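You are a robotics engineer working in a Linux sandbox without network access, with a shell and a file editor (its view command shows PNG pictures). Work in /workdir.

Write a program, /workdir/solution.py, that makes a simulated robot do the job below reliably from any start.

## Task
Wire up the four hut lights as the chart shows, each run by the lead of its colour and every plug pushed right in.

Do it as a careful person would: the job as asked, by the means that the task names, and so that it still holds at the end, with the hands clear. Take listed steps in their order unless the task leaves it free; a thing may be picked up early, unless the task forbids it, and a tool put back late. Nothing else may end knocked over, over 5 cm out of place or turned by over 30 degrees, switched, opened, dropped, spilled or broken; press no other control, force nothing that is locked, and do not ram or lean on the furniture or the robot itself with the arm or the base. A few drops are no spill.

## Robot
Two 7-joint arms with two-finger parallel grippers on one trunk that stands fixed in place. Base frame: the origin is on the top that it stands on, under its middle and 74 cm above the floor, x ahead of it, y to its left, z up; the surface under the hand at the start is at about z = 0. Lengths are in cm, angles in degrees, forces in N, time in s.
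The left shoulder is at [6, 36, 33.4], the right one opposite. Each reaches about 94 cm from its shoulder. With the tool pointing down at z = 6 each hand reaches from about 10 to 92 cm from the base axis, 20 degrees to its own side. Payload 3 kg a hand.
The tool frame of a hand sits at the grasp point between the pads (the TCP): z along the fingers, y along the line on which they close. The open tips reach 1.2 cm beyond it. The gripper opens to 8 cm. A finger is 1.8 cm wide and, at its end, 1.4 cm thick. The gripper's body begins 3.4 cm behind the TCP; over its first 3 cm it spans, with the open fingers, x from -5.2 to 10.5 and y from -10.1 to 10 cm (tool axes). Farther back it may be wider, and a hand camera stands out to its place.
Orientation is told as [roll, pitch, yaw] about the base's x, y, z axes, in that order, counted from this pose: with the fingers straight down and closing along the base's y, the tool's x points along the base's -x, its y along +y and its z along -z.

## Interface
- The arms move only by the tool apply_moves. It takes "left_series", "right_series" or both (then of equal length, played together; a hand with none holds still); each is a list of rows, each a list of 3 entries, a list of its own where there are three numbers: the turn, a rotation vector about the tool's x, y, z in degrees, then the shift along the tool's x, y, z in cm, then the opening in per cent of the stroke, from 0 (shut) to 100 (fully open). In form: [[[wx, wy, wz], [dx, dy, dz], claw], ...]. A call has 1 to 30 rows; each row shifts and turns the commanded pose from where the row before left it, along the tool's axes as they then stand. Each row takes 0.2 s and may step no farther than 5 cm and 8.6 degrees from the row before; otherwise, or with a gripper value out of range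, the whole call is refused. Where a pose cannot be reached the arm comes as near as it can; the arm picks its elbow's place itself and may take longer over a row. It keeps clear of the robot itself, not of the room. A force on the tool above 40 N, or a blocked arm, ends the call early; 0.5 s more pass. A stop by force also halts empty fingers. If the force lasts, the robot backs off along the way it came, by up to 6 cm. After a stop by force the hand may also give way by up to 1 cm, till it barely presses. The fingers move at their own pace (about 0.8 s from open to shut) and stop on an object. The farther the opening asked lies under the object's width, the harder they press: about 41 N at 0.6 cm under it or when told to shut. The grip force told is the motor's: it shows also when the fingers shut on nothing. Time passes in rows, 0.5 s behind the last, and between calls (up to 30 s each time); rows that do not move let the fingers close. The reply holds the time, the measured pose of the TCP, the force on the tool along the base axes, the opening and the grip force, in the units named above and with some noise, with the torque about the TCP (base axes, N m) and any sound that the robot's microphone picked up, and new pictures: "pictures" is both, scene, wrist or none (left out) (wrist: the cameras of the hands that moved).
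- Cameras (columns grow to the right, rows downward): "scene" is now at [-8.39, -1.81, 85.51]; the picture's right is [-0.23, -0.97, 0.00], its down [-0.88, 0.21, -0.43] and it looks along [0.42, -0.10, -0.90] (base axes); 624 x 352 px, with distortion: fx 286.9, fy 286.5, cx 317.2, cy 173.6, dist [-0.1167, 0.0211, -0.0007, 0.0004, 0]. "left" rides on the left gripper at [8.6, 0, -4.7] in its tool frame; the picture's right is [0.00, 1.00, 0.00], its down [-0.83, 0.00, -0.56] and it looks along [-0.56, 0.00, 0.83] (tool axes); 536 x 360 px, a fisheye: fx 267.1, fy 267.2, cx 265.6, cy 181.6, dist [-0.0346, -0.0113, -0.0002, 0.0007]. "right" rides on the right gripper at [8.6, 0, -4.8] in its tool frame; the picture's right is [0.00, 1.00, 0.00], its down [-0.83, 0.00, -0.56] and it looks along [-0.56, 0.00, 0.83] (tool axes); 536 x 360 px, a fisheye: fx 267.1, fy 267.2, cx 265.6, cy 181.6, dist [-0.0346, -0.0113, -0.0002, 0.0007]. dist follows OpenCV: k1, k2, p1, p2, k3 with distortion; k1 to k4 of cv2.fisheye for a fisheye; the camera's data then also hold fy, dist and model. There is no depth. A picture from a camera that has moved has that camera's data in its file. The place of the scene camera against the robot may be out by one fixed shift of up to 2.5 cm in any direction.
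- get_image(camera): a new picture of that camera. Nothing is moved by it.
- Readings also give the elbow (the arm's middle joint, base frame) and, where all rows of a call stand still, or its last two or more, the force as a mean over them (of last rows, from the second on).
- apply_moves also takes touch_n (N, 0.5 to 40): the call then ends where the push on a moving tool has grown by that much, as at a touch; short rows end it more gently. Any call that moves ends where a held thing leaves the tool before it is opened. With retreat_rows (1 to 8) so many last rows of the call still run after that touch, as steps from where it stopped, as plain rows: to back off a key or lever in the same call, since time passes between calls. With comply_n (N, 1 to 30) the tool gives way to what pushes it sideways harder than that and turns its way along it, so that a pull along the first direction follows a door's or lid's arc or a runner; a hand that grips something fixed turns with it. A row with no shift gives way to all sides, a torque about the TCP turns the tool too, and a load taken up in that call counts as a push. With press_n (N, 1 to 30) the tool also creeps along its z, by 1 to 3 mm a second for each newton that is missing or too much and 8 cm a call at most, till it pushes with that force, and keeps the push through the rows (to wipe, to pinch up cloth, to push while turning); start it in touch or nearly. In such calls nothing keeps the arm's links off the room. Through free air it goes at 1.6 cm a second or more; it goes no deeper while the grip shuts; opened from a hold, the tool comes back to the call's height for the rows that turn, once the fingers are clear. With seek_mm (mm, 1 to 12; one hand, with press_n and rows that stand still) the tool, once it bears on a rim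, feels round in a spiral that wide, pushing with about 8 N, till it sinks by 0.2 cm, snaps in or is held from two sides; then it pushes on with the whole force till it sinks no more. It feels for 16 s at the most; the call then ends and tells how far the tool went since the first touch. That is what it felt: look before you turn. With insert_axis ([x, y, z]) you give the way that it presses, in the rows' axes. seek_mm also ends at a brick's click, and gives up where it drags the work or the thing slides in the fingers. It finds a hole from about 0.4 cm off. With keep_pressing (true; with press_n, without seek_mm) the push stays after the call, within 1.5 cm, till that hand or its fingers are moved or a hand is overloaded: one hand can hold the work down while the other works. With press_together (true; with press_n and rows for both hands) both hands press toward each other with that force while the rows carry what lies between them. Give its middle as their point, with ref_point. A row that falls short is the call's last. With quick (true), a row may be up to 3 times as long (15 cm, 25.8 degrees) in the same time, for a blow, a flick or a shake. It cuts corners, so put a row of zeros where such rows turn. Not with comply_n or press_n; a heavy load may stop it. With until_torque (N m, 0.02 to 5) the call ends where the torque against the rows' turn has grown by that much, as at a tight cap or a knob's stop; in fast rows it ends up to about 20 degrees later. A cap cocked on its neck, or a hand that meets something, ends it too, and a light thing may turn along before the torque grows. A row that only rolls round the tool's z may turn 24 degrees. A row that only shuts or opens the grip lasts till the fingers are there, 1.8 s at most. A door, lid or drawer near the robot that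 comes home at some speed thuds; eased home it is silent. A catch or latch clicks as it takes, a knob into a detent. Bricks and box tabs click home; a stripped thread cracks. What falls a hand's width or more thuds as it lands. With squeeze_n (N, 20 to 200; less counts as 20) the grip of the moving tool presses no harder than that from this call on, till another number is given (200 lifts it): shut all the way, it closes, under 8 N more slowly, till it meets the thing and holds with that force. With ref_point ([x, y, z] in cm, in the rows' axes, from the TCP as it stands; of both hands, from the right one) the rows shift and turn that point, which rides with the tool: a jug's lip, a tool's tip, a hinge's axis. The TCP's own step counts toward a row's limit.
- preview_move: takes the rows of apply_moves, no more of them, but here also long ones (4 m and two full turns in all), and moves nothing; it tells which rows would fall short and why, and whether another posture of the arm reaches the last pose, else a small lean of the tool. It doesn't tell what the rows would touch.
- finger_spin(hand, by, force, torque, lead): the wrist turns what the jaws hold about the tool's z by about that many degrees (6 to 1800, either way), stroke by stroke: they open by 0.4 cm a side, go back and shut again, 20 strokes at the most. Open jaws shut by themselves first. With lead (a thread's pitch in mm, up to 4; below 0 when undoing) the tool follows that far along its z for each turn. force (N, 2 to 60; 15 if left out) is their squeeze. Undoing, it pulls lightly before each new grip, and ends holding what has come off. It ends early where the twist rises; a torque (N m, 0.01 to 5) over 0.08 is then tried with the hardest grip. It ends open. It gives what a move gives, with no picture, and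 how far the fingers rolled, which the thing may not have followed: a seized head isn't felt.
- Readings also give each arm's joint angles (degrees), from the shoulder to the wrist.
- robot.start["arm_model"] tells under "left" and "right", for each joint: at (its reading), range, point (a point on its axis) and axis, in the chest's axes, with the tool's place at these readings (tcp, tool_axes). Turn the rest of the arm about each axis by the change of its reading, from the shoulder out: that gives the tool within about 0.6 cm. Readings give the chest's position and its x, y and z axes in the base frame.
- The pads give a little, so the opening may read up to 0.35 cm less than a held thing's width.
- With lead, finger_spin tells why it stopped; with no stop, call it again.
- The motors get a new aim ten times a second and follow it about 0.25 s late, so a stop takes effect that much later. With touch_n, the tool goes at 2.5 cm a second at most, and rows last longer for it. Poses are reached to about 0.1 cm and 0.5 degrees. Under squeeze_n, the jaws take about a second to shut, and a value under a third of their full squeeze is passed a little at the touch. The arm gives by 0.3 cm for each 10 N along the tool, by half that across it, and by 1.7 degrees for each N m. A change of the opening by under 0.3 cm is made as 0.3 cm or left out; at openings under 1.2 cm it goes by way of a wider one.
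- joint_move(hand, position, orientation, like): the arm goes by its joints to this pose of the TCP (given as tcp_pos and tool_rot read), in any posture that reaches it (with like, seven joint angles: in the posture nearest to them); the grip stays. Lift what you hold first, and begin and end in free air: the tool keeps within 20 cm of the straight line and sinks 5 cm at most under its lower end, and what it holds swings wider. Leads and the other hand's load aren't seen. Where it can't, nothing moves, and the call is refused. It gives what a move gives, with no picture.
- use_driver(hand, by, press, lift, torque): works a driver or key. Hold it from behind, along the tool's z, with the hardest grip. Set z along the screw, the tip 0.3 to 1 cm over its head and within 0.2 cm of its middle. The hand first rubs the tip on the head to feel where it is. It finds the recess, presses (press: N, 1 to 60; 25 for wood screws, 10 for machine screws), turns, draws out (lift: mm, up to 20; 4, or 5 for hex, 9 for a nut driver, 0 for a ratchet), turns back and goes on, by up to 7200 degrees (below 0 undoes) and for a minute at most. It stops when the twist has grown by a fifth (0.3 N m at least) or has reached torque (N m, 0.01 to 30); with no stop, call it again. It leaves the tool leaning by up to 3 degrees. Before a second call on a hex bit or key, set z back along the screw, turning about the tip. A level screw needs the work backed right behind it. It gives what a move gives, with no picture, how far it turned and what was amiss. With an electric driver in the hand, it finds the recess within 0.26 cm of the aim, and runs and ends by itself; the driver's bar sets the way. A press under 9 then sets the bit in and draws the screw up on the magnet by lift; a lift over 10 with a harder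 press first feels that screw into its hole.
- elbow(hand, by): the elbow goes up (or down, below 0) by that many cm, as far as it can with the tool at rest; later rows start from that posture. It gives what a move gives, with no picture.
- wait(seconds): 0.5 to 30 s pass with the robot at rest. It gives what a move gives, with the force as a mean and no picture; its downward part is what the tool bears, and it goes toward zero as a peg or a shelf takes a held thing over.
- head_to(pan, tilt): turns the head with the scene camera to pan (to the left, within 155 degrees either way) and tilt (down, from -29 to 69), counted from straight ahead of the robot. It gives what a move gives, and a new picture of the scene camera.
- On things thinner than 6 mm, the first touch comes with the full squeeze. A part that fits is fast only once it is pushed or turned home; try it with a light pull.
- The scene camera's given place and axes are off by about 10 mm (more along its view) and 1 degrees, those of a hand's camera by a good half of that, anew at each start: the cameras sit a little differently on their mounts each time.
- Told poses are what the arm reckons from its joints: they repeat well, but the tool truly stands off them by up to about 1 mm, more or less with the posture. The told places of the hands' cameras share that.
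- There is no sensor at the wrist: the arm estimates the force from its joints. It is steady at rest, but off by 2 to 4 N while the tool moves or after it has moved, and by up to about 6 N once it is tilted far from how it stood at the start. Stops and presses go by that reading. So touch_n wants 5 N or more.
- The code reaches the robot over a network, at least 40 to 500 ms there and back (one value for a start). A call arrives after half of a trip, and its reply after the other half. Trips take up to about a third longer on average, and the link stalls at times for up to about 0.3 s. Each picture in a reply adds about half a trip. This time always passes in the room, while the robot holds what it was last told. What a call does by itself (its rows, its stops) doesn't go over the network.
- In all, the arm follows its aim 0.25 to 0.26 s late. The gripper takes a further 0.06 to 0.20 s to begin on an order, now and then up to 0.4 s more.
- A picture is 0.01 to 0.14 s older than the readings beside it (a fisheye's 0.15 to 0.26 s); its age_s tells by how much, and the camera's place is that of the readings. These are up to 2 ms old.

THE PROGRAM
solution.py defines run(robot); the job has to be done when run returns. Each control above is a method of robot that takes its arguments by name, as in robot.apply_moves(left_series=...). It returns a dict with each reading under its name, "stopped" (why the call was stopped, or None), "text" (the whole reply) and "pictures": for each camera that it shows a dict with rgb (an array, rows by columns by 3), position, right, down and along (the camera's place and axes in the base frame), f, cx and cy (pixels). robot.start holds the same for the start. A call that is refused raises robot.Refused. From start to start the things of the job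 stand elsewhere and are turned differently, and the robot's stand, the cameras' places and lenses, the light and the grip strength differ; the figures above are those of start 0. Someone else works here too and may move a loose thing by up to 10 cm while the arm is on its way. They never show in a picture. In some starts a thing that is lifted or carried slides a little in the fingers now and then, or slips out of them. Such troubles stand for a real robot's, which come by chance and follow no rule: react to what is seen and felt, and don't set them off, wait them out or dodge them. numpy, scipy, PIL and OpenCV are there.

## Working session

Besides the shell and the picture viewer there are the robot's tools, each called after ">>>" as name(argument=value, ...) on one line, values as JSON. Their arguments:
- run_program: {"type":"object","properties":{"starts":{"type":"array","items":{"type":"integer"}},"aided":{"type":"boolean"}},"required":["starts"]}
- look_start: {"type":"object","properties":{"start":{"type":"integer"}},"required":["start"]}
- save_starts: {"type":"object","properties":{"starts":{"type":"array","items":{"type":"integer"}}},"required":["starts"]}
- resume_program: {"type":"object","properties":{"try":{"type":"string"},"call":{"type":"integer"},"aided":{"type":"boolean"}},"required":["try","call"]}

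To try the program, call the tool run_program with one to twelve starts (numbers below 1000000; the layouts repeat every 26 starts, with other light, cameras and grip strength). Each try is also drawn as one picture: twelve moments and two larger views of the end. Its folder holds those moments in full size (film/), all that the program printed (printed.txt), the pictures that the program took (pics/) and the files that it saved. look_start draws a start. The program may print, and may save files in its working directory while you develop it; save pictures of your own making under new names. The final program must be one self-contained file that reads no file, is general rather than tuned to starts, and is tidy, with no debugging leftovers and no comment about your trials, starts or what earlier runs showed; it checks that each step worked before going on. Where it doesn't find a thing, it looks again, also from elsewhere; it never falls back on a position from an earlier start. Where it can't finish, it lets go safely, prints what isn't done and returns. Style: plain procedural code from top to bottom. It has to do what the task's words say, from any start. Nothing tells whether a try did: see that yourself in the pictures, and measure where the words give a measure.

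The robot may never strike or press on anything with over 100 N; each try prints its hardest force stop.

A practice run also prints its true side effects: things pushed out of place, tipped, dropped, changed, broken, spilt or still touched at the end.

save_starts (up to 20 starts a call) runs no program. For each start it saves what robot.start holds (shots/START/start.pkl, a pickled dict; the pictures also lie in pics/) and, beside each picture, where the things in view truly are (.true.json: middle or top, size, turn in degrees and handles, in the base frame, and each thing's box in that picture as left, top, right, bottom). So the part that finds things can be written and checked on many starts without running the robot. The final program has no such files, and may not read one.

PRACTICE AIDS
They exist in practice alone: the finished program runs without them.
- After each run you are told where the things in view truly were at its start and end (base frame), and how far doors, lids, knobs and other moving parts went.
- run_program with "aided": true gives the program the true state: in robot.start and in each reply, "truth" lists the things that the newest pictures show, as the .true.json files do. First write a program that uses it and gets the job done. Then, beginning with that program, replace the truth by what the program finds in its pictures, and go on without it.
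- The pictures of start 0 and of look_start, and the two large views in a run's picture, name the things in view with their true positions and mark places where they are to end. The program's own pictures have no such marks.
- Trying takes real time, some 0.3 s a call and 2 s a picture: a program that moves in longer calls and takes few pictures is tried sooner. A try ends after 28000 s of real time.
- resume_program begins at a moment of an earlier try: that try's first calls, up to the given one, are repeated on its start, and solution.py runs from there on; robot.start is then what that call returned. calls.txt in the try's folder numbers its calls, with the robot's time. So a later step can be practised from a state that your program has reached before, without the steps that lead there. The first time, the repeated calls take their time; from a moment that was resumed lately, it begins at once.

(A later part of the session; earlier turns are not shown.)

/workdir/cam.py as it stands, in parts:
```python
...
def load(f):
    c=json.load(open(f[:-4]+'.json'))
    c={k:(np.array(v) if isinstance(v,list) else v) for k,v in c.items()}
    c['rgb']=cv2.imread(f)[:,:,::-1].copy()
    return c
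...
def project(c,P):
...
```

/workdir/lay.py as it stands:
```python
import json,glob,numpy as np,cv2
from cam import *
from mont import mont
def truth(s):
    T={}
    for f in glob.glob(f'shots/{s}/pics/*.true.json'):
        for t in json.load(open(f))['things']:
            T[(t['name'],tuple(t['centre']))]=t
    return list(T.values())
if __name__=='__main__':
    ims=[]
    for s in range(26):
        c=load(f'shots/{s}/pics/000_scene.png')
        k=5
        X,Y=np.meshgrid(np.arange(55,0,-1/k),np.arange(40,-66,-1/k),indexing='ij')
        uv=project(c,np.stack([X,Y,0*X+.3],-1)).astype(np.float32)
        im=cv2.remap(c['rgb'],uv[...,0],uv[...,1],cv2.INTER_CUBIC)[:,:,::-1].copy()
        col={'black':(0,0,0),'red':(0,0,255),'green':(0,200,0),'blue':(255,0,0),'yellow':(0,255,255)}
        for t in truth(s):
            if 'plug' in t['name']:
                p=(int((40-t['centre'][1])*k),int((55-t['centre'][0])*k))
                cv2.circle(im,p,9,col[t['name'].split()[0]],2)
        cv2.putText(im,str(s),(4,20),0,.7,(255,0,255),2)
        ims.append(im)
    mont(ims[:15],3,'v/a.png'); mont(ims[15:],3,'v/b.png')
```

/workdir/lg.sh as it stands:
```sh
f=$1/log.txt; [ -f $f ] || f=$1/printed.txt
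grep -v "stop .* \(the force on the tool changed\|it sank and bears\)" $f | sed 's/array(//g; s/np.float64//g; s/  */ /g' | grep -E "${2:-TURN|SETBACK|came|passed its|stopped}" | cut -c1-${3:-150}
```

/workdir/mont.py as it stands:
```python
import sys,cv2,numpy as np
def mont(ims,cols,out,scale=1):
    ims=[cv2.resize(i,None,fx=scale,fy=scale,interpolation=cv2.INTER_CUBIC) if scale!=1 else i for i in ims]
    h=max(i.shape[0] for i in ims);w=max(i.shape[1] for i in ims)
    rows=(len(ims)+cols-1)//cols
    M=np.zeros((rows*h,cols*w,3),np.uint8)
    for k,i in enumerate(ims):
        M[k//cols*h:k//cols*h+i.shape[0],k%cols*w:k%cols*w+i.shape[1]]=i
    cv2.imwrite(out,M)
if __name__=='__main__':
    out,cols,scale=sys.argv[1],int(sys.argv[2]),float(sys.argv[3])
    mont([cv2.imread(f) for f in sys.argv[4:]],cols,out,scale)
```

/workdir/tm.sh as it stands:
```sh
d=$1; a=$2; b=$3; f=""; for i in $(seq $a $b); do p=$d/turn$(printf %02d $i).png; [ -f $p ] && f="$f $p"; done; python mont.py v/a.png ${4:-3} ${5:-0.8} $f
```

View /workdir/v/a.png

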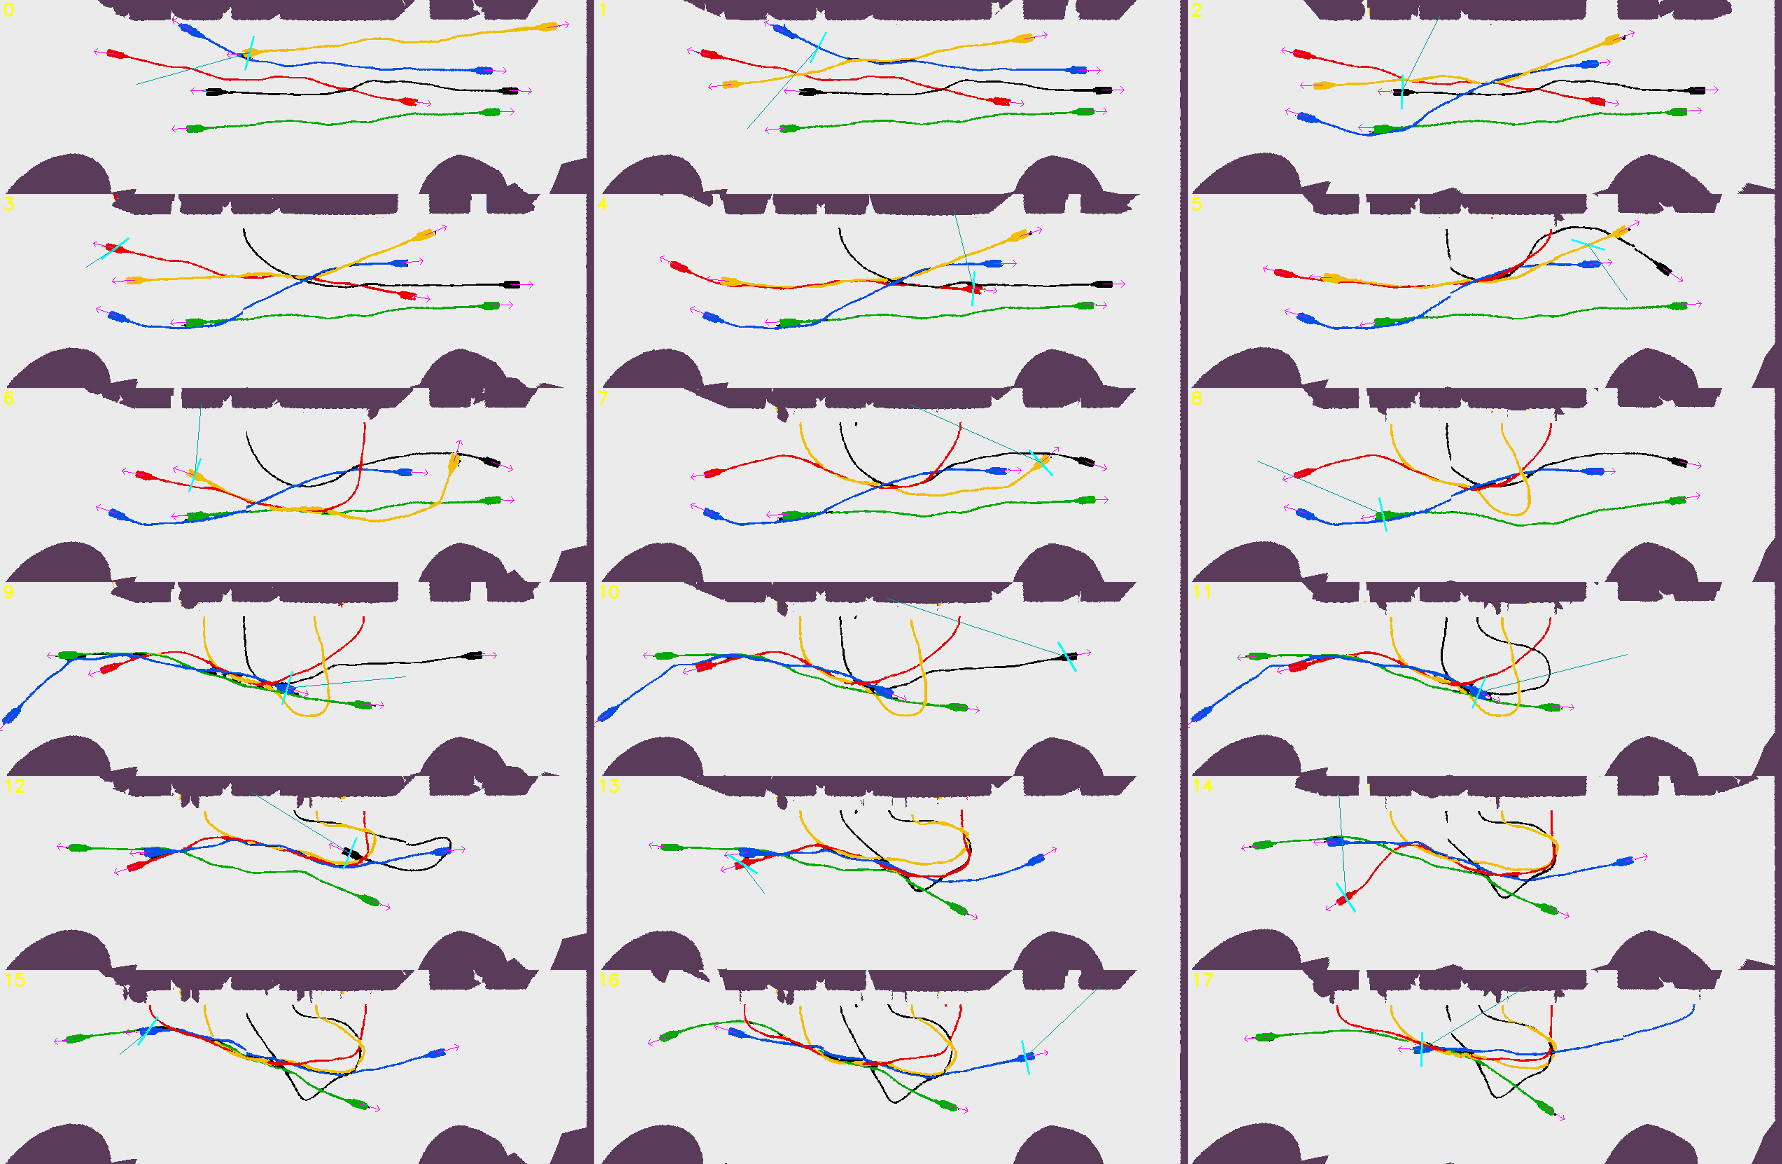

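```bash
cd /workdir && cat > lay2.py <<'E'
from lay import *
ims=[]
for s in range(26):
    c=load(f'shots/{s}/pics/000_scene.png')
    k=2.2
    X,Y=np.meshgrid(np.arange(90,-15,-1/k),np.arange(125,-65,-1/k),indexing='ij')
    uv=project(c,np.stack([X,Y,0*X],-1)).astype(np.float32)
    im=cv2.remap(c['rgb'],uv[...,0],uv[...,1],cv2.INTER_CUBIC)[:,:,::-1].copy()
    for y in (30,60,90):
        for x in (20,40,60): cv2.circle(im,(int((125-y)*k),int((90-x)*k)),2,(255,0,255),-1)
    cv2.putText(im,str(s),(4,20),0,.7,(255,0,255),2)
    ims.append(im)
mont(ims,4,'v/a.png')
E
python lay2.py
```

```text
(no output)
```

View /workdir/v/a.png

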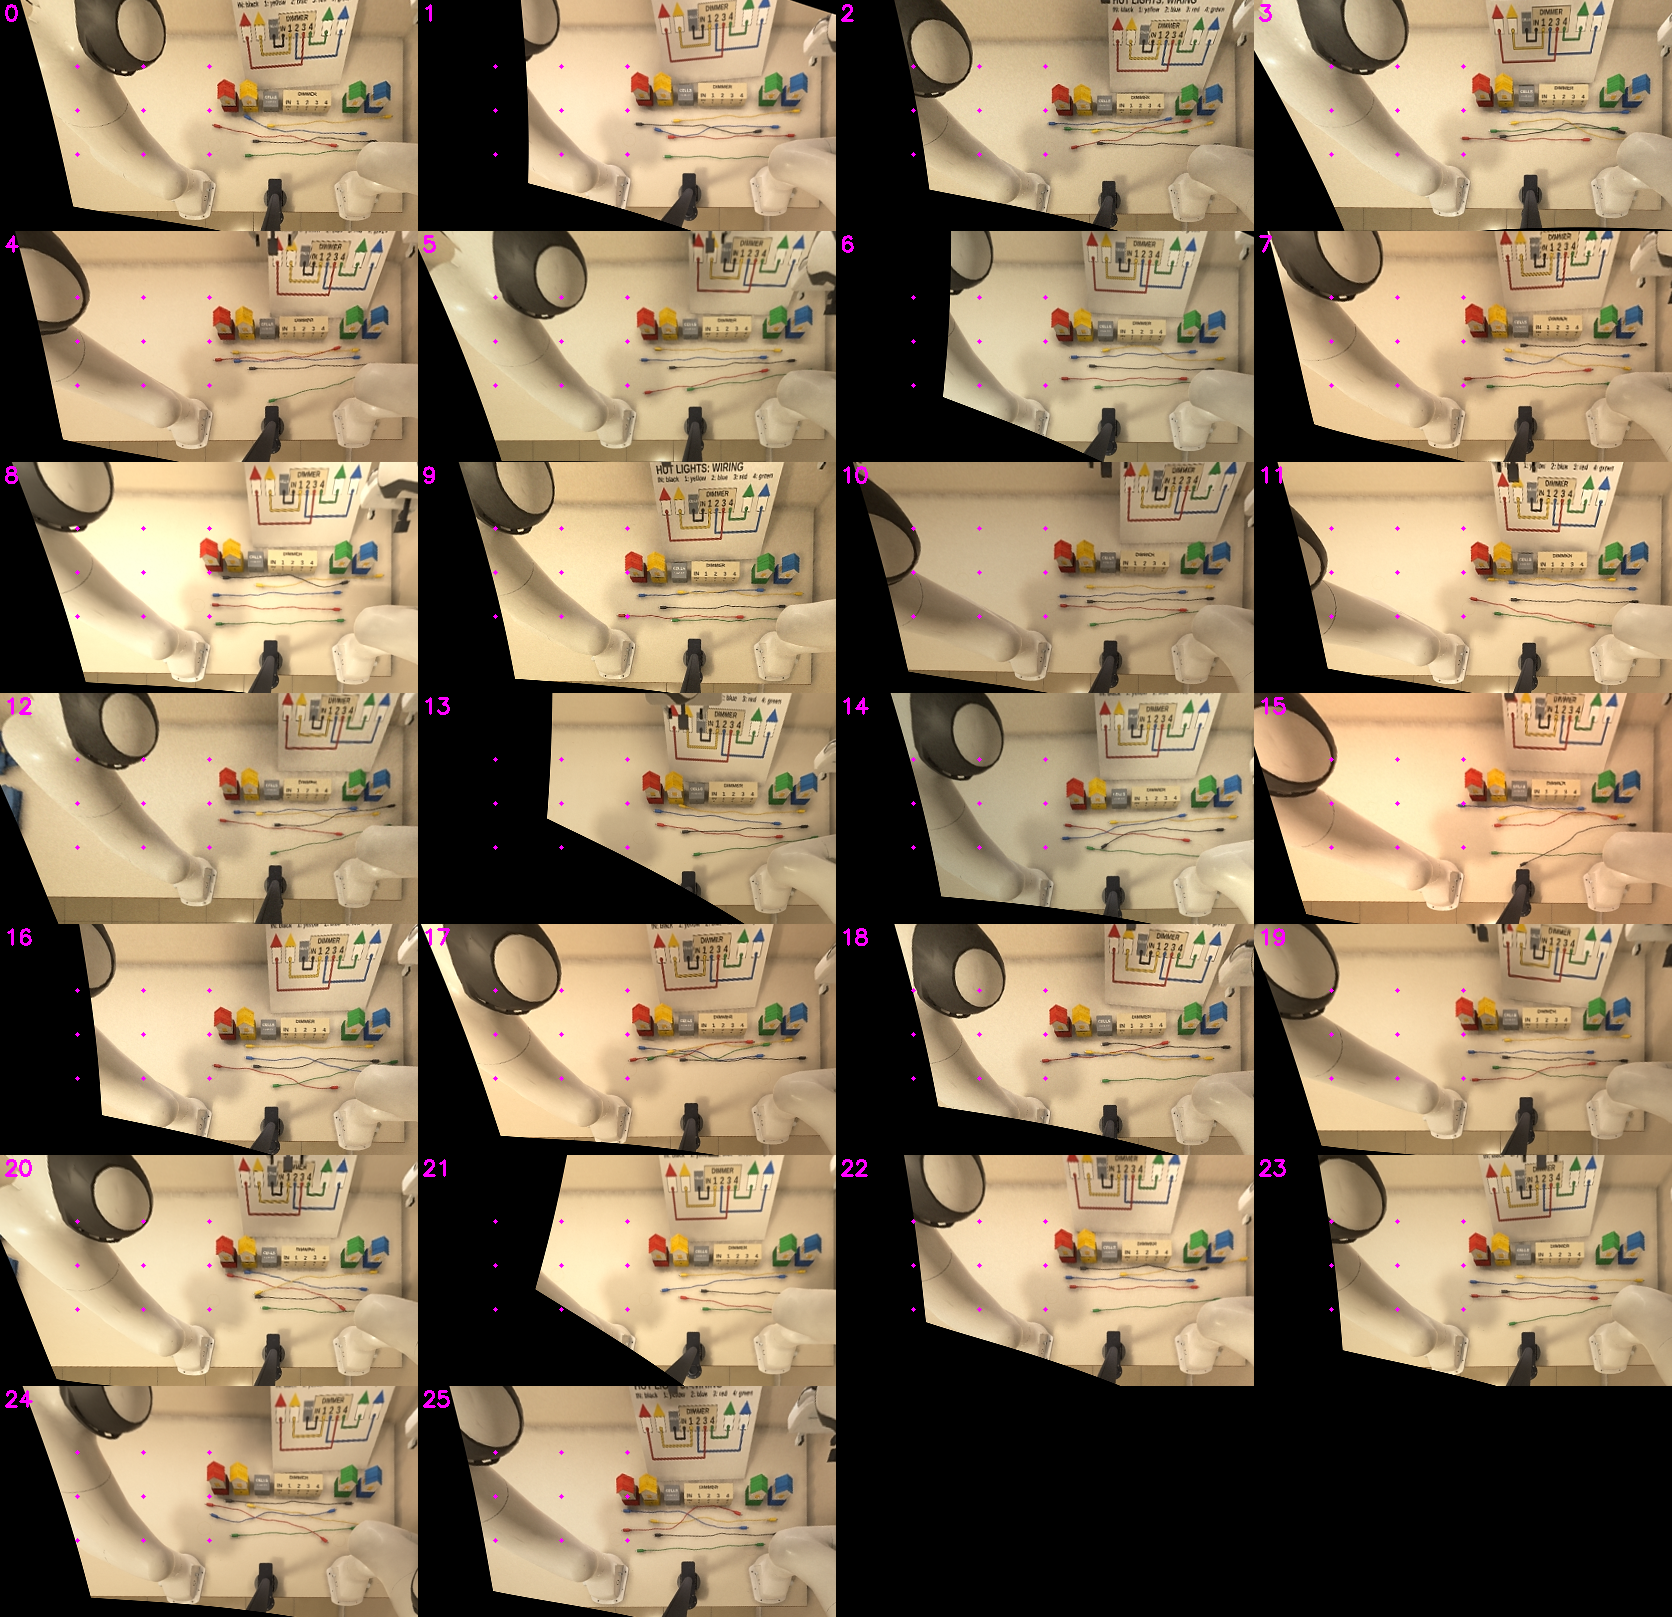

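```bash
cd /workdir && for s in 0 6 11 2; do echo == $s; sh lg.sh runs/015_start$s "seek|wiggle|passed its|stopped on|follow stopped" 105 | grep -v "heard: snap" | sed 's/stopped in row//;s/the force on the tool passed its limit at/LIMIT/' ; sh lg.sh runs/015_start$s "seek" 200 | grep -c "heard: snap"; done; for s in 0 6 11 2; do sh lg.sh runs/015_start$s "refused" 170; done | cut -d' ' -f3- | head -30
```

```text
== 0
466 stop left  1 (left hand): LIMIT 40 N (the readings 
720 stop left  1 (left hand): LIMIT 40 N (the readings 
818 seek 2 [-0.7 0.11 0.21] 1.23 [0.4 1.4 0. ] ['ch: [0.34, 0.06, 0.21]']
823 wiggle False [-0.61 0.09 0.14] 1.23 [-30.5 -2.6 10.1]
833 seek 2 [-0.71 0.06 0.09] 1.23 [-1.6 1.1 -1.4] ['h: [0.23, -0.06, 0.04]']
838 wiggle False [-0.6 0.02 0.07] 1.25 [-29.8 -3.2 4.1]
847 seek 2 [-0.71 0.11 0.09] 1.25 [-1.3 1.8 1.2] ['uch: [0.2, 0.04, 0.01]']
852 wiggle False [-0.58 0.11 0.1 ] 1.25 [-28.8 0.2 7.3]
1199 seek 2 [-0.82 0.09 0.08] 1.2 [-6.4 -5.8 -0.6] ['ch: [0.37, 0.14, 0.07]']
1316 seek green hut [-0.6 0.19 -0.07] 1.25 [ -6.8 -11.5 4.5] ['h: [0.19, 0.12, -0.17]']
1325 seek green hut [-0.42 0.14 0.01] 1.25 [-1.3 0.3 -0.2] ['uch: [0.39, 0.1, 0.05]']
1330 wiggle False [-0.41 0.13 0.01] 1.25 [-25.9 -3.8 2.3]
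10
== 6
101 stop right  1 (right hand): LIMIT 40 N (the reading
852 stop right  1 (right hand): LIMIT 40 N (the reading
1304 stop left  1 (left hand): LIMIT 40 N (the readings
1335 stop left  1 (left hand): LIMIT 40 N (the readings
1488 stop left  3 (left hand): LIMIT 40 N (the readings
1522 stop right  1 (right hand): LIMIT 40 N (the readin
1619 stop right  1 (right hand): LIMIT 40 N (the readin
12
== 11
624 seek 1 [-0.4 -0.06 0.1 ] 1.22 [-4.1 -1. 0.1] ['uch: [0.51, 0.0, 0.09]']
629 wiggle False [-0.22 -0.03 -0.09] 1.22 [-26.6 2.4 0.3]
637 seek 1 [-0.28 -0.06 -0.04] 1.22 [-3.7 -2.1 0. ] [': [0.73, -0.07, -0.24]']
642 wiggle True [ 0.05 -0.05 -0.28] 1.22 [-25.3 1. 0.4]
9
== 2
547 seek 3 [-0.41 -0.02 0.42] 1.22 [-8.6 -1.2 -8.3] ['ch: [0.46, 0.04, 0.45]']
565 seek 3 [ 0.71 -0.03 0.07] 1.22 [-1.8 1.2 -0.6] ['uch: [1.53, 0.0, 0.21]']
570 wiggle False [ 0.73 -0.11 0.04] 1.22 [-27.9 7.7 8.3]
591 seek 3 [ 0.59 -0.43 0.07] 1.21 [-6.9 1. 0.7] ['ch: [0.1, -0.42, 0.12]']
1150 seek 3 [ 0.65 0.13 -0.08] 1.22 [-0.3 -1.2 0.9] ['h: [1.43, 0.16, -0.03]']
1155 wiggle False [ 0.67 0.15 -0.06] 1.22 [-28.6 -3.6 7.8]
1177 seek 3 [ 0.58 -0.11 -0.06] 1.22 [-3.8 -3.6 -0.7] ['ouch: [0.0, -0.1, 0.0]']
1198 seek 3 [ 0.58 -0.2 -0.05] 1.22 [-6.7 -6.3 0.7] ['h: [0.0, -0.22, -0.02]']
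1586 stop left  3 (left hand): LIMIT 40 N (the readings
11
right [ 30. -28. 14. 112. 9. 68. 19.] [ 0. -60. 0. 110. 0. 60. 0.] [ 2.4 60.7 4.3 16.3 30.2 26.9 15. ]
right [ 24. -28. 19. 113. 7. 66. 21.] [ 0. -60. 0. 110. 0. 60. 0.] [ 2.3 59.9 4.2 15.3 30.2 26.7 15. ]
right [ 25. -27. 18. 111. 10. 69. 19.] [ 0. -60. 0. 110. 0. 60. 0.] [ 2.3 60.1 4. 16. 30.2 26.5 15. ]
left [ 76. 10. -18. 151. -34. 34. -186.] [ 86. 18. -44. 150. -119. 10. -197.] [ 2.7 4.5 7.5 7.7 13.9 17.9 4.2]
right [ 21. -36. 14. 141. 9. 68. 24.] [ 0. -66. 0. 125. 0. 62. 0.] [ 2.1 40.3 3.1 18.2 20.8 31.5 12.6]
```

```bash
cd /workdir && sh tm.sh runs/015_start11 0 17 3 0.7; sh lg.sh runs/015_start11 | cut -c1-110
```

```text
82 TURN 0 blue [35.7 8.1] 90 right tow plug [35.7 8.1] to [23.4 19.5] turn -60 tilt 30 tips 0.33 cost -0.19 cp
110 stop right stopped in row 1 (right hand): the held thing left the tool; the commanded pose is now the meas
110 SETBACK it did not come up
128 TURN 1 blue [36.8 9. ] 47 right tow cord [31. 1.9] to [17.4 13.5] turn 15 tilt 8 tips -0.05 cost -2.49 cpu
170 TURN 2 yellow [37.3 17.2] 94 left tow plug [37.3 17.2] to [29.4 16.5] turn -90 tilt 30 tips 0.33 cost 0.22
226 TURN 3 red [27.9 24.7] 62 left red hut turn 20 tilt 30 tips 0.12 cost 1.12 cpu 1.6
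285 TURN 4 red [ 17.5 -25.6] -103 left tow plug [ 17.5 -25.6] to [ 23.5 -19.5] turn 0 tilt 30 tips 0.33 cost 0
330 TURN 5 green [20.5 14.8] 59 right tow plug [20.5 14.8] to [29.4 37.5] turn -180 tilt -12 tips 0.33 cost 0.
390 TURN 6 black [28. 7.1] 84 right cells turn 0 tilt 12 tips 0.33 cost 1.27 cpu 1.3
441 TURN 7 blue [ 30.6 -27.8] -66 left tow plug [ 30.6 -27.8] to [ 29.5 -37.5] turn 0 tilt 8 tips 0.33 cost 0.
496 TURN 8 yellow [ 37.4 -35.8] -88 left tow cord [ 35.4 -18.6] to [17.5 -7.5] turn -106 tilt -12 tips -0.05 c
545 TURN 9 black [ 27.5 -42.6] -91 left IN turn 20 tilt 12 tips 0.12 cost 1.29 cpu 0.9
596 TURN 10 yellow [ 29.5 -15.9] -21 left 1 turn 0 tilt 12 tips 0.33 cost 1.01 cpu 0.8
661 TURN 11 yellow [31. 16.2] 102 left yellow hut turn -40 tilt 30 tips 0.33 cost 1.83 cpu 0.7
719 TURN 12 red [ 23.3 -19.6] -76 left 3 turn 0 tilt 12 tips 0.33 cost 1.20 cpu 0.6
765 TURN 13 green [ 18.2 -14.3] -106 left tow plug [ 18.2 -14.3] to [ 23.5 -19.5] turn 0 tilt 8 tips 0.33 cost
804 TURN 14 green [ 23.5 -19.4] -98 left green hut turn 0 tilt 30 tips 0.33 cost 2.26 cpu 0.5
852 TURN 15 green [23.6 12.4] 83 right 4 turn 0 tilt 12 tips 0.33 cost 1.43 cpu 0.8
909 TURN 16 blue [24.3 10.5] 105 right 2 turn 0 tilt 12 tips 0.33 cost 1.99 cpu 0.2
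958 TURN 17 blue [ 30.4 -39.9] -59 left blue hut turn 0 tilt 30 tips 0.12 cost 2.34 cpu 0.4
```

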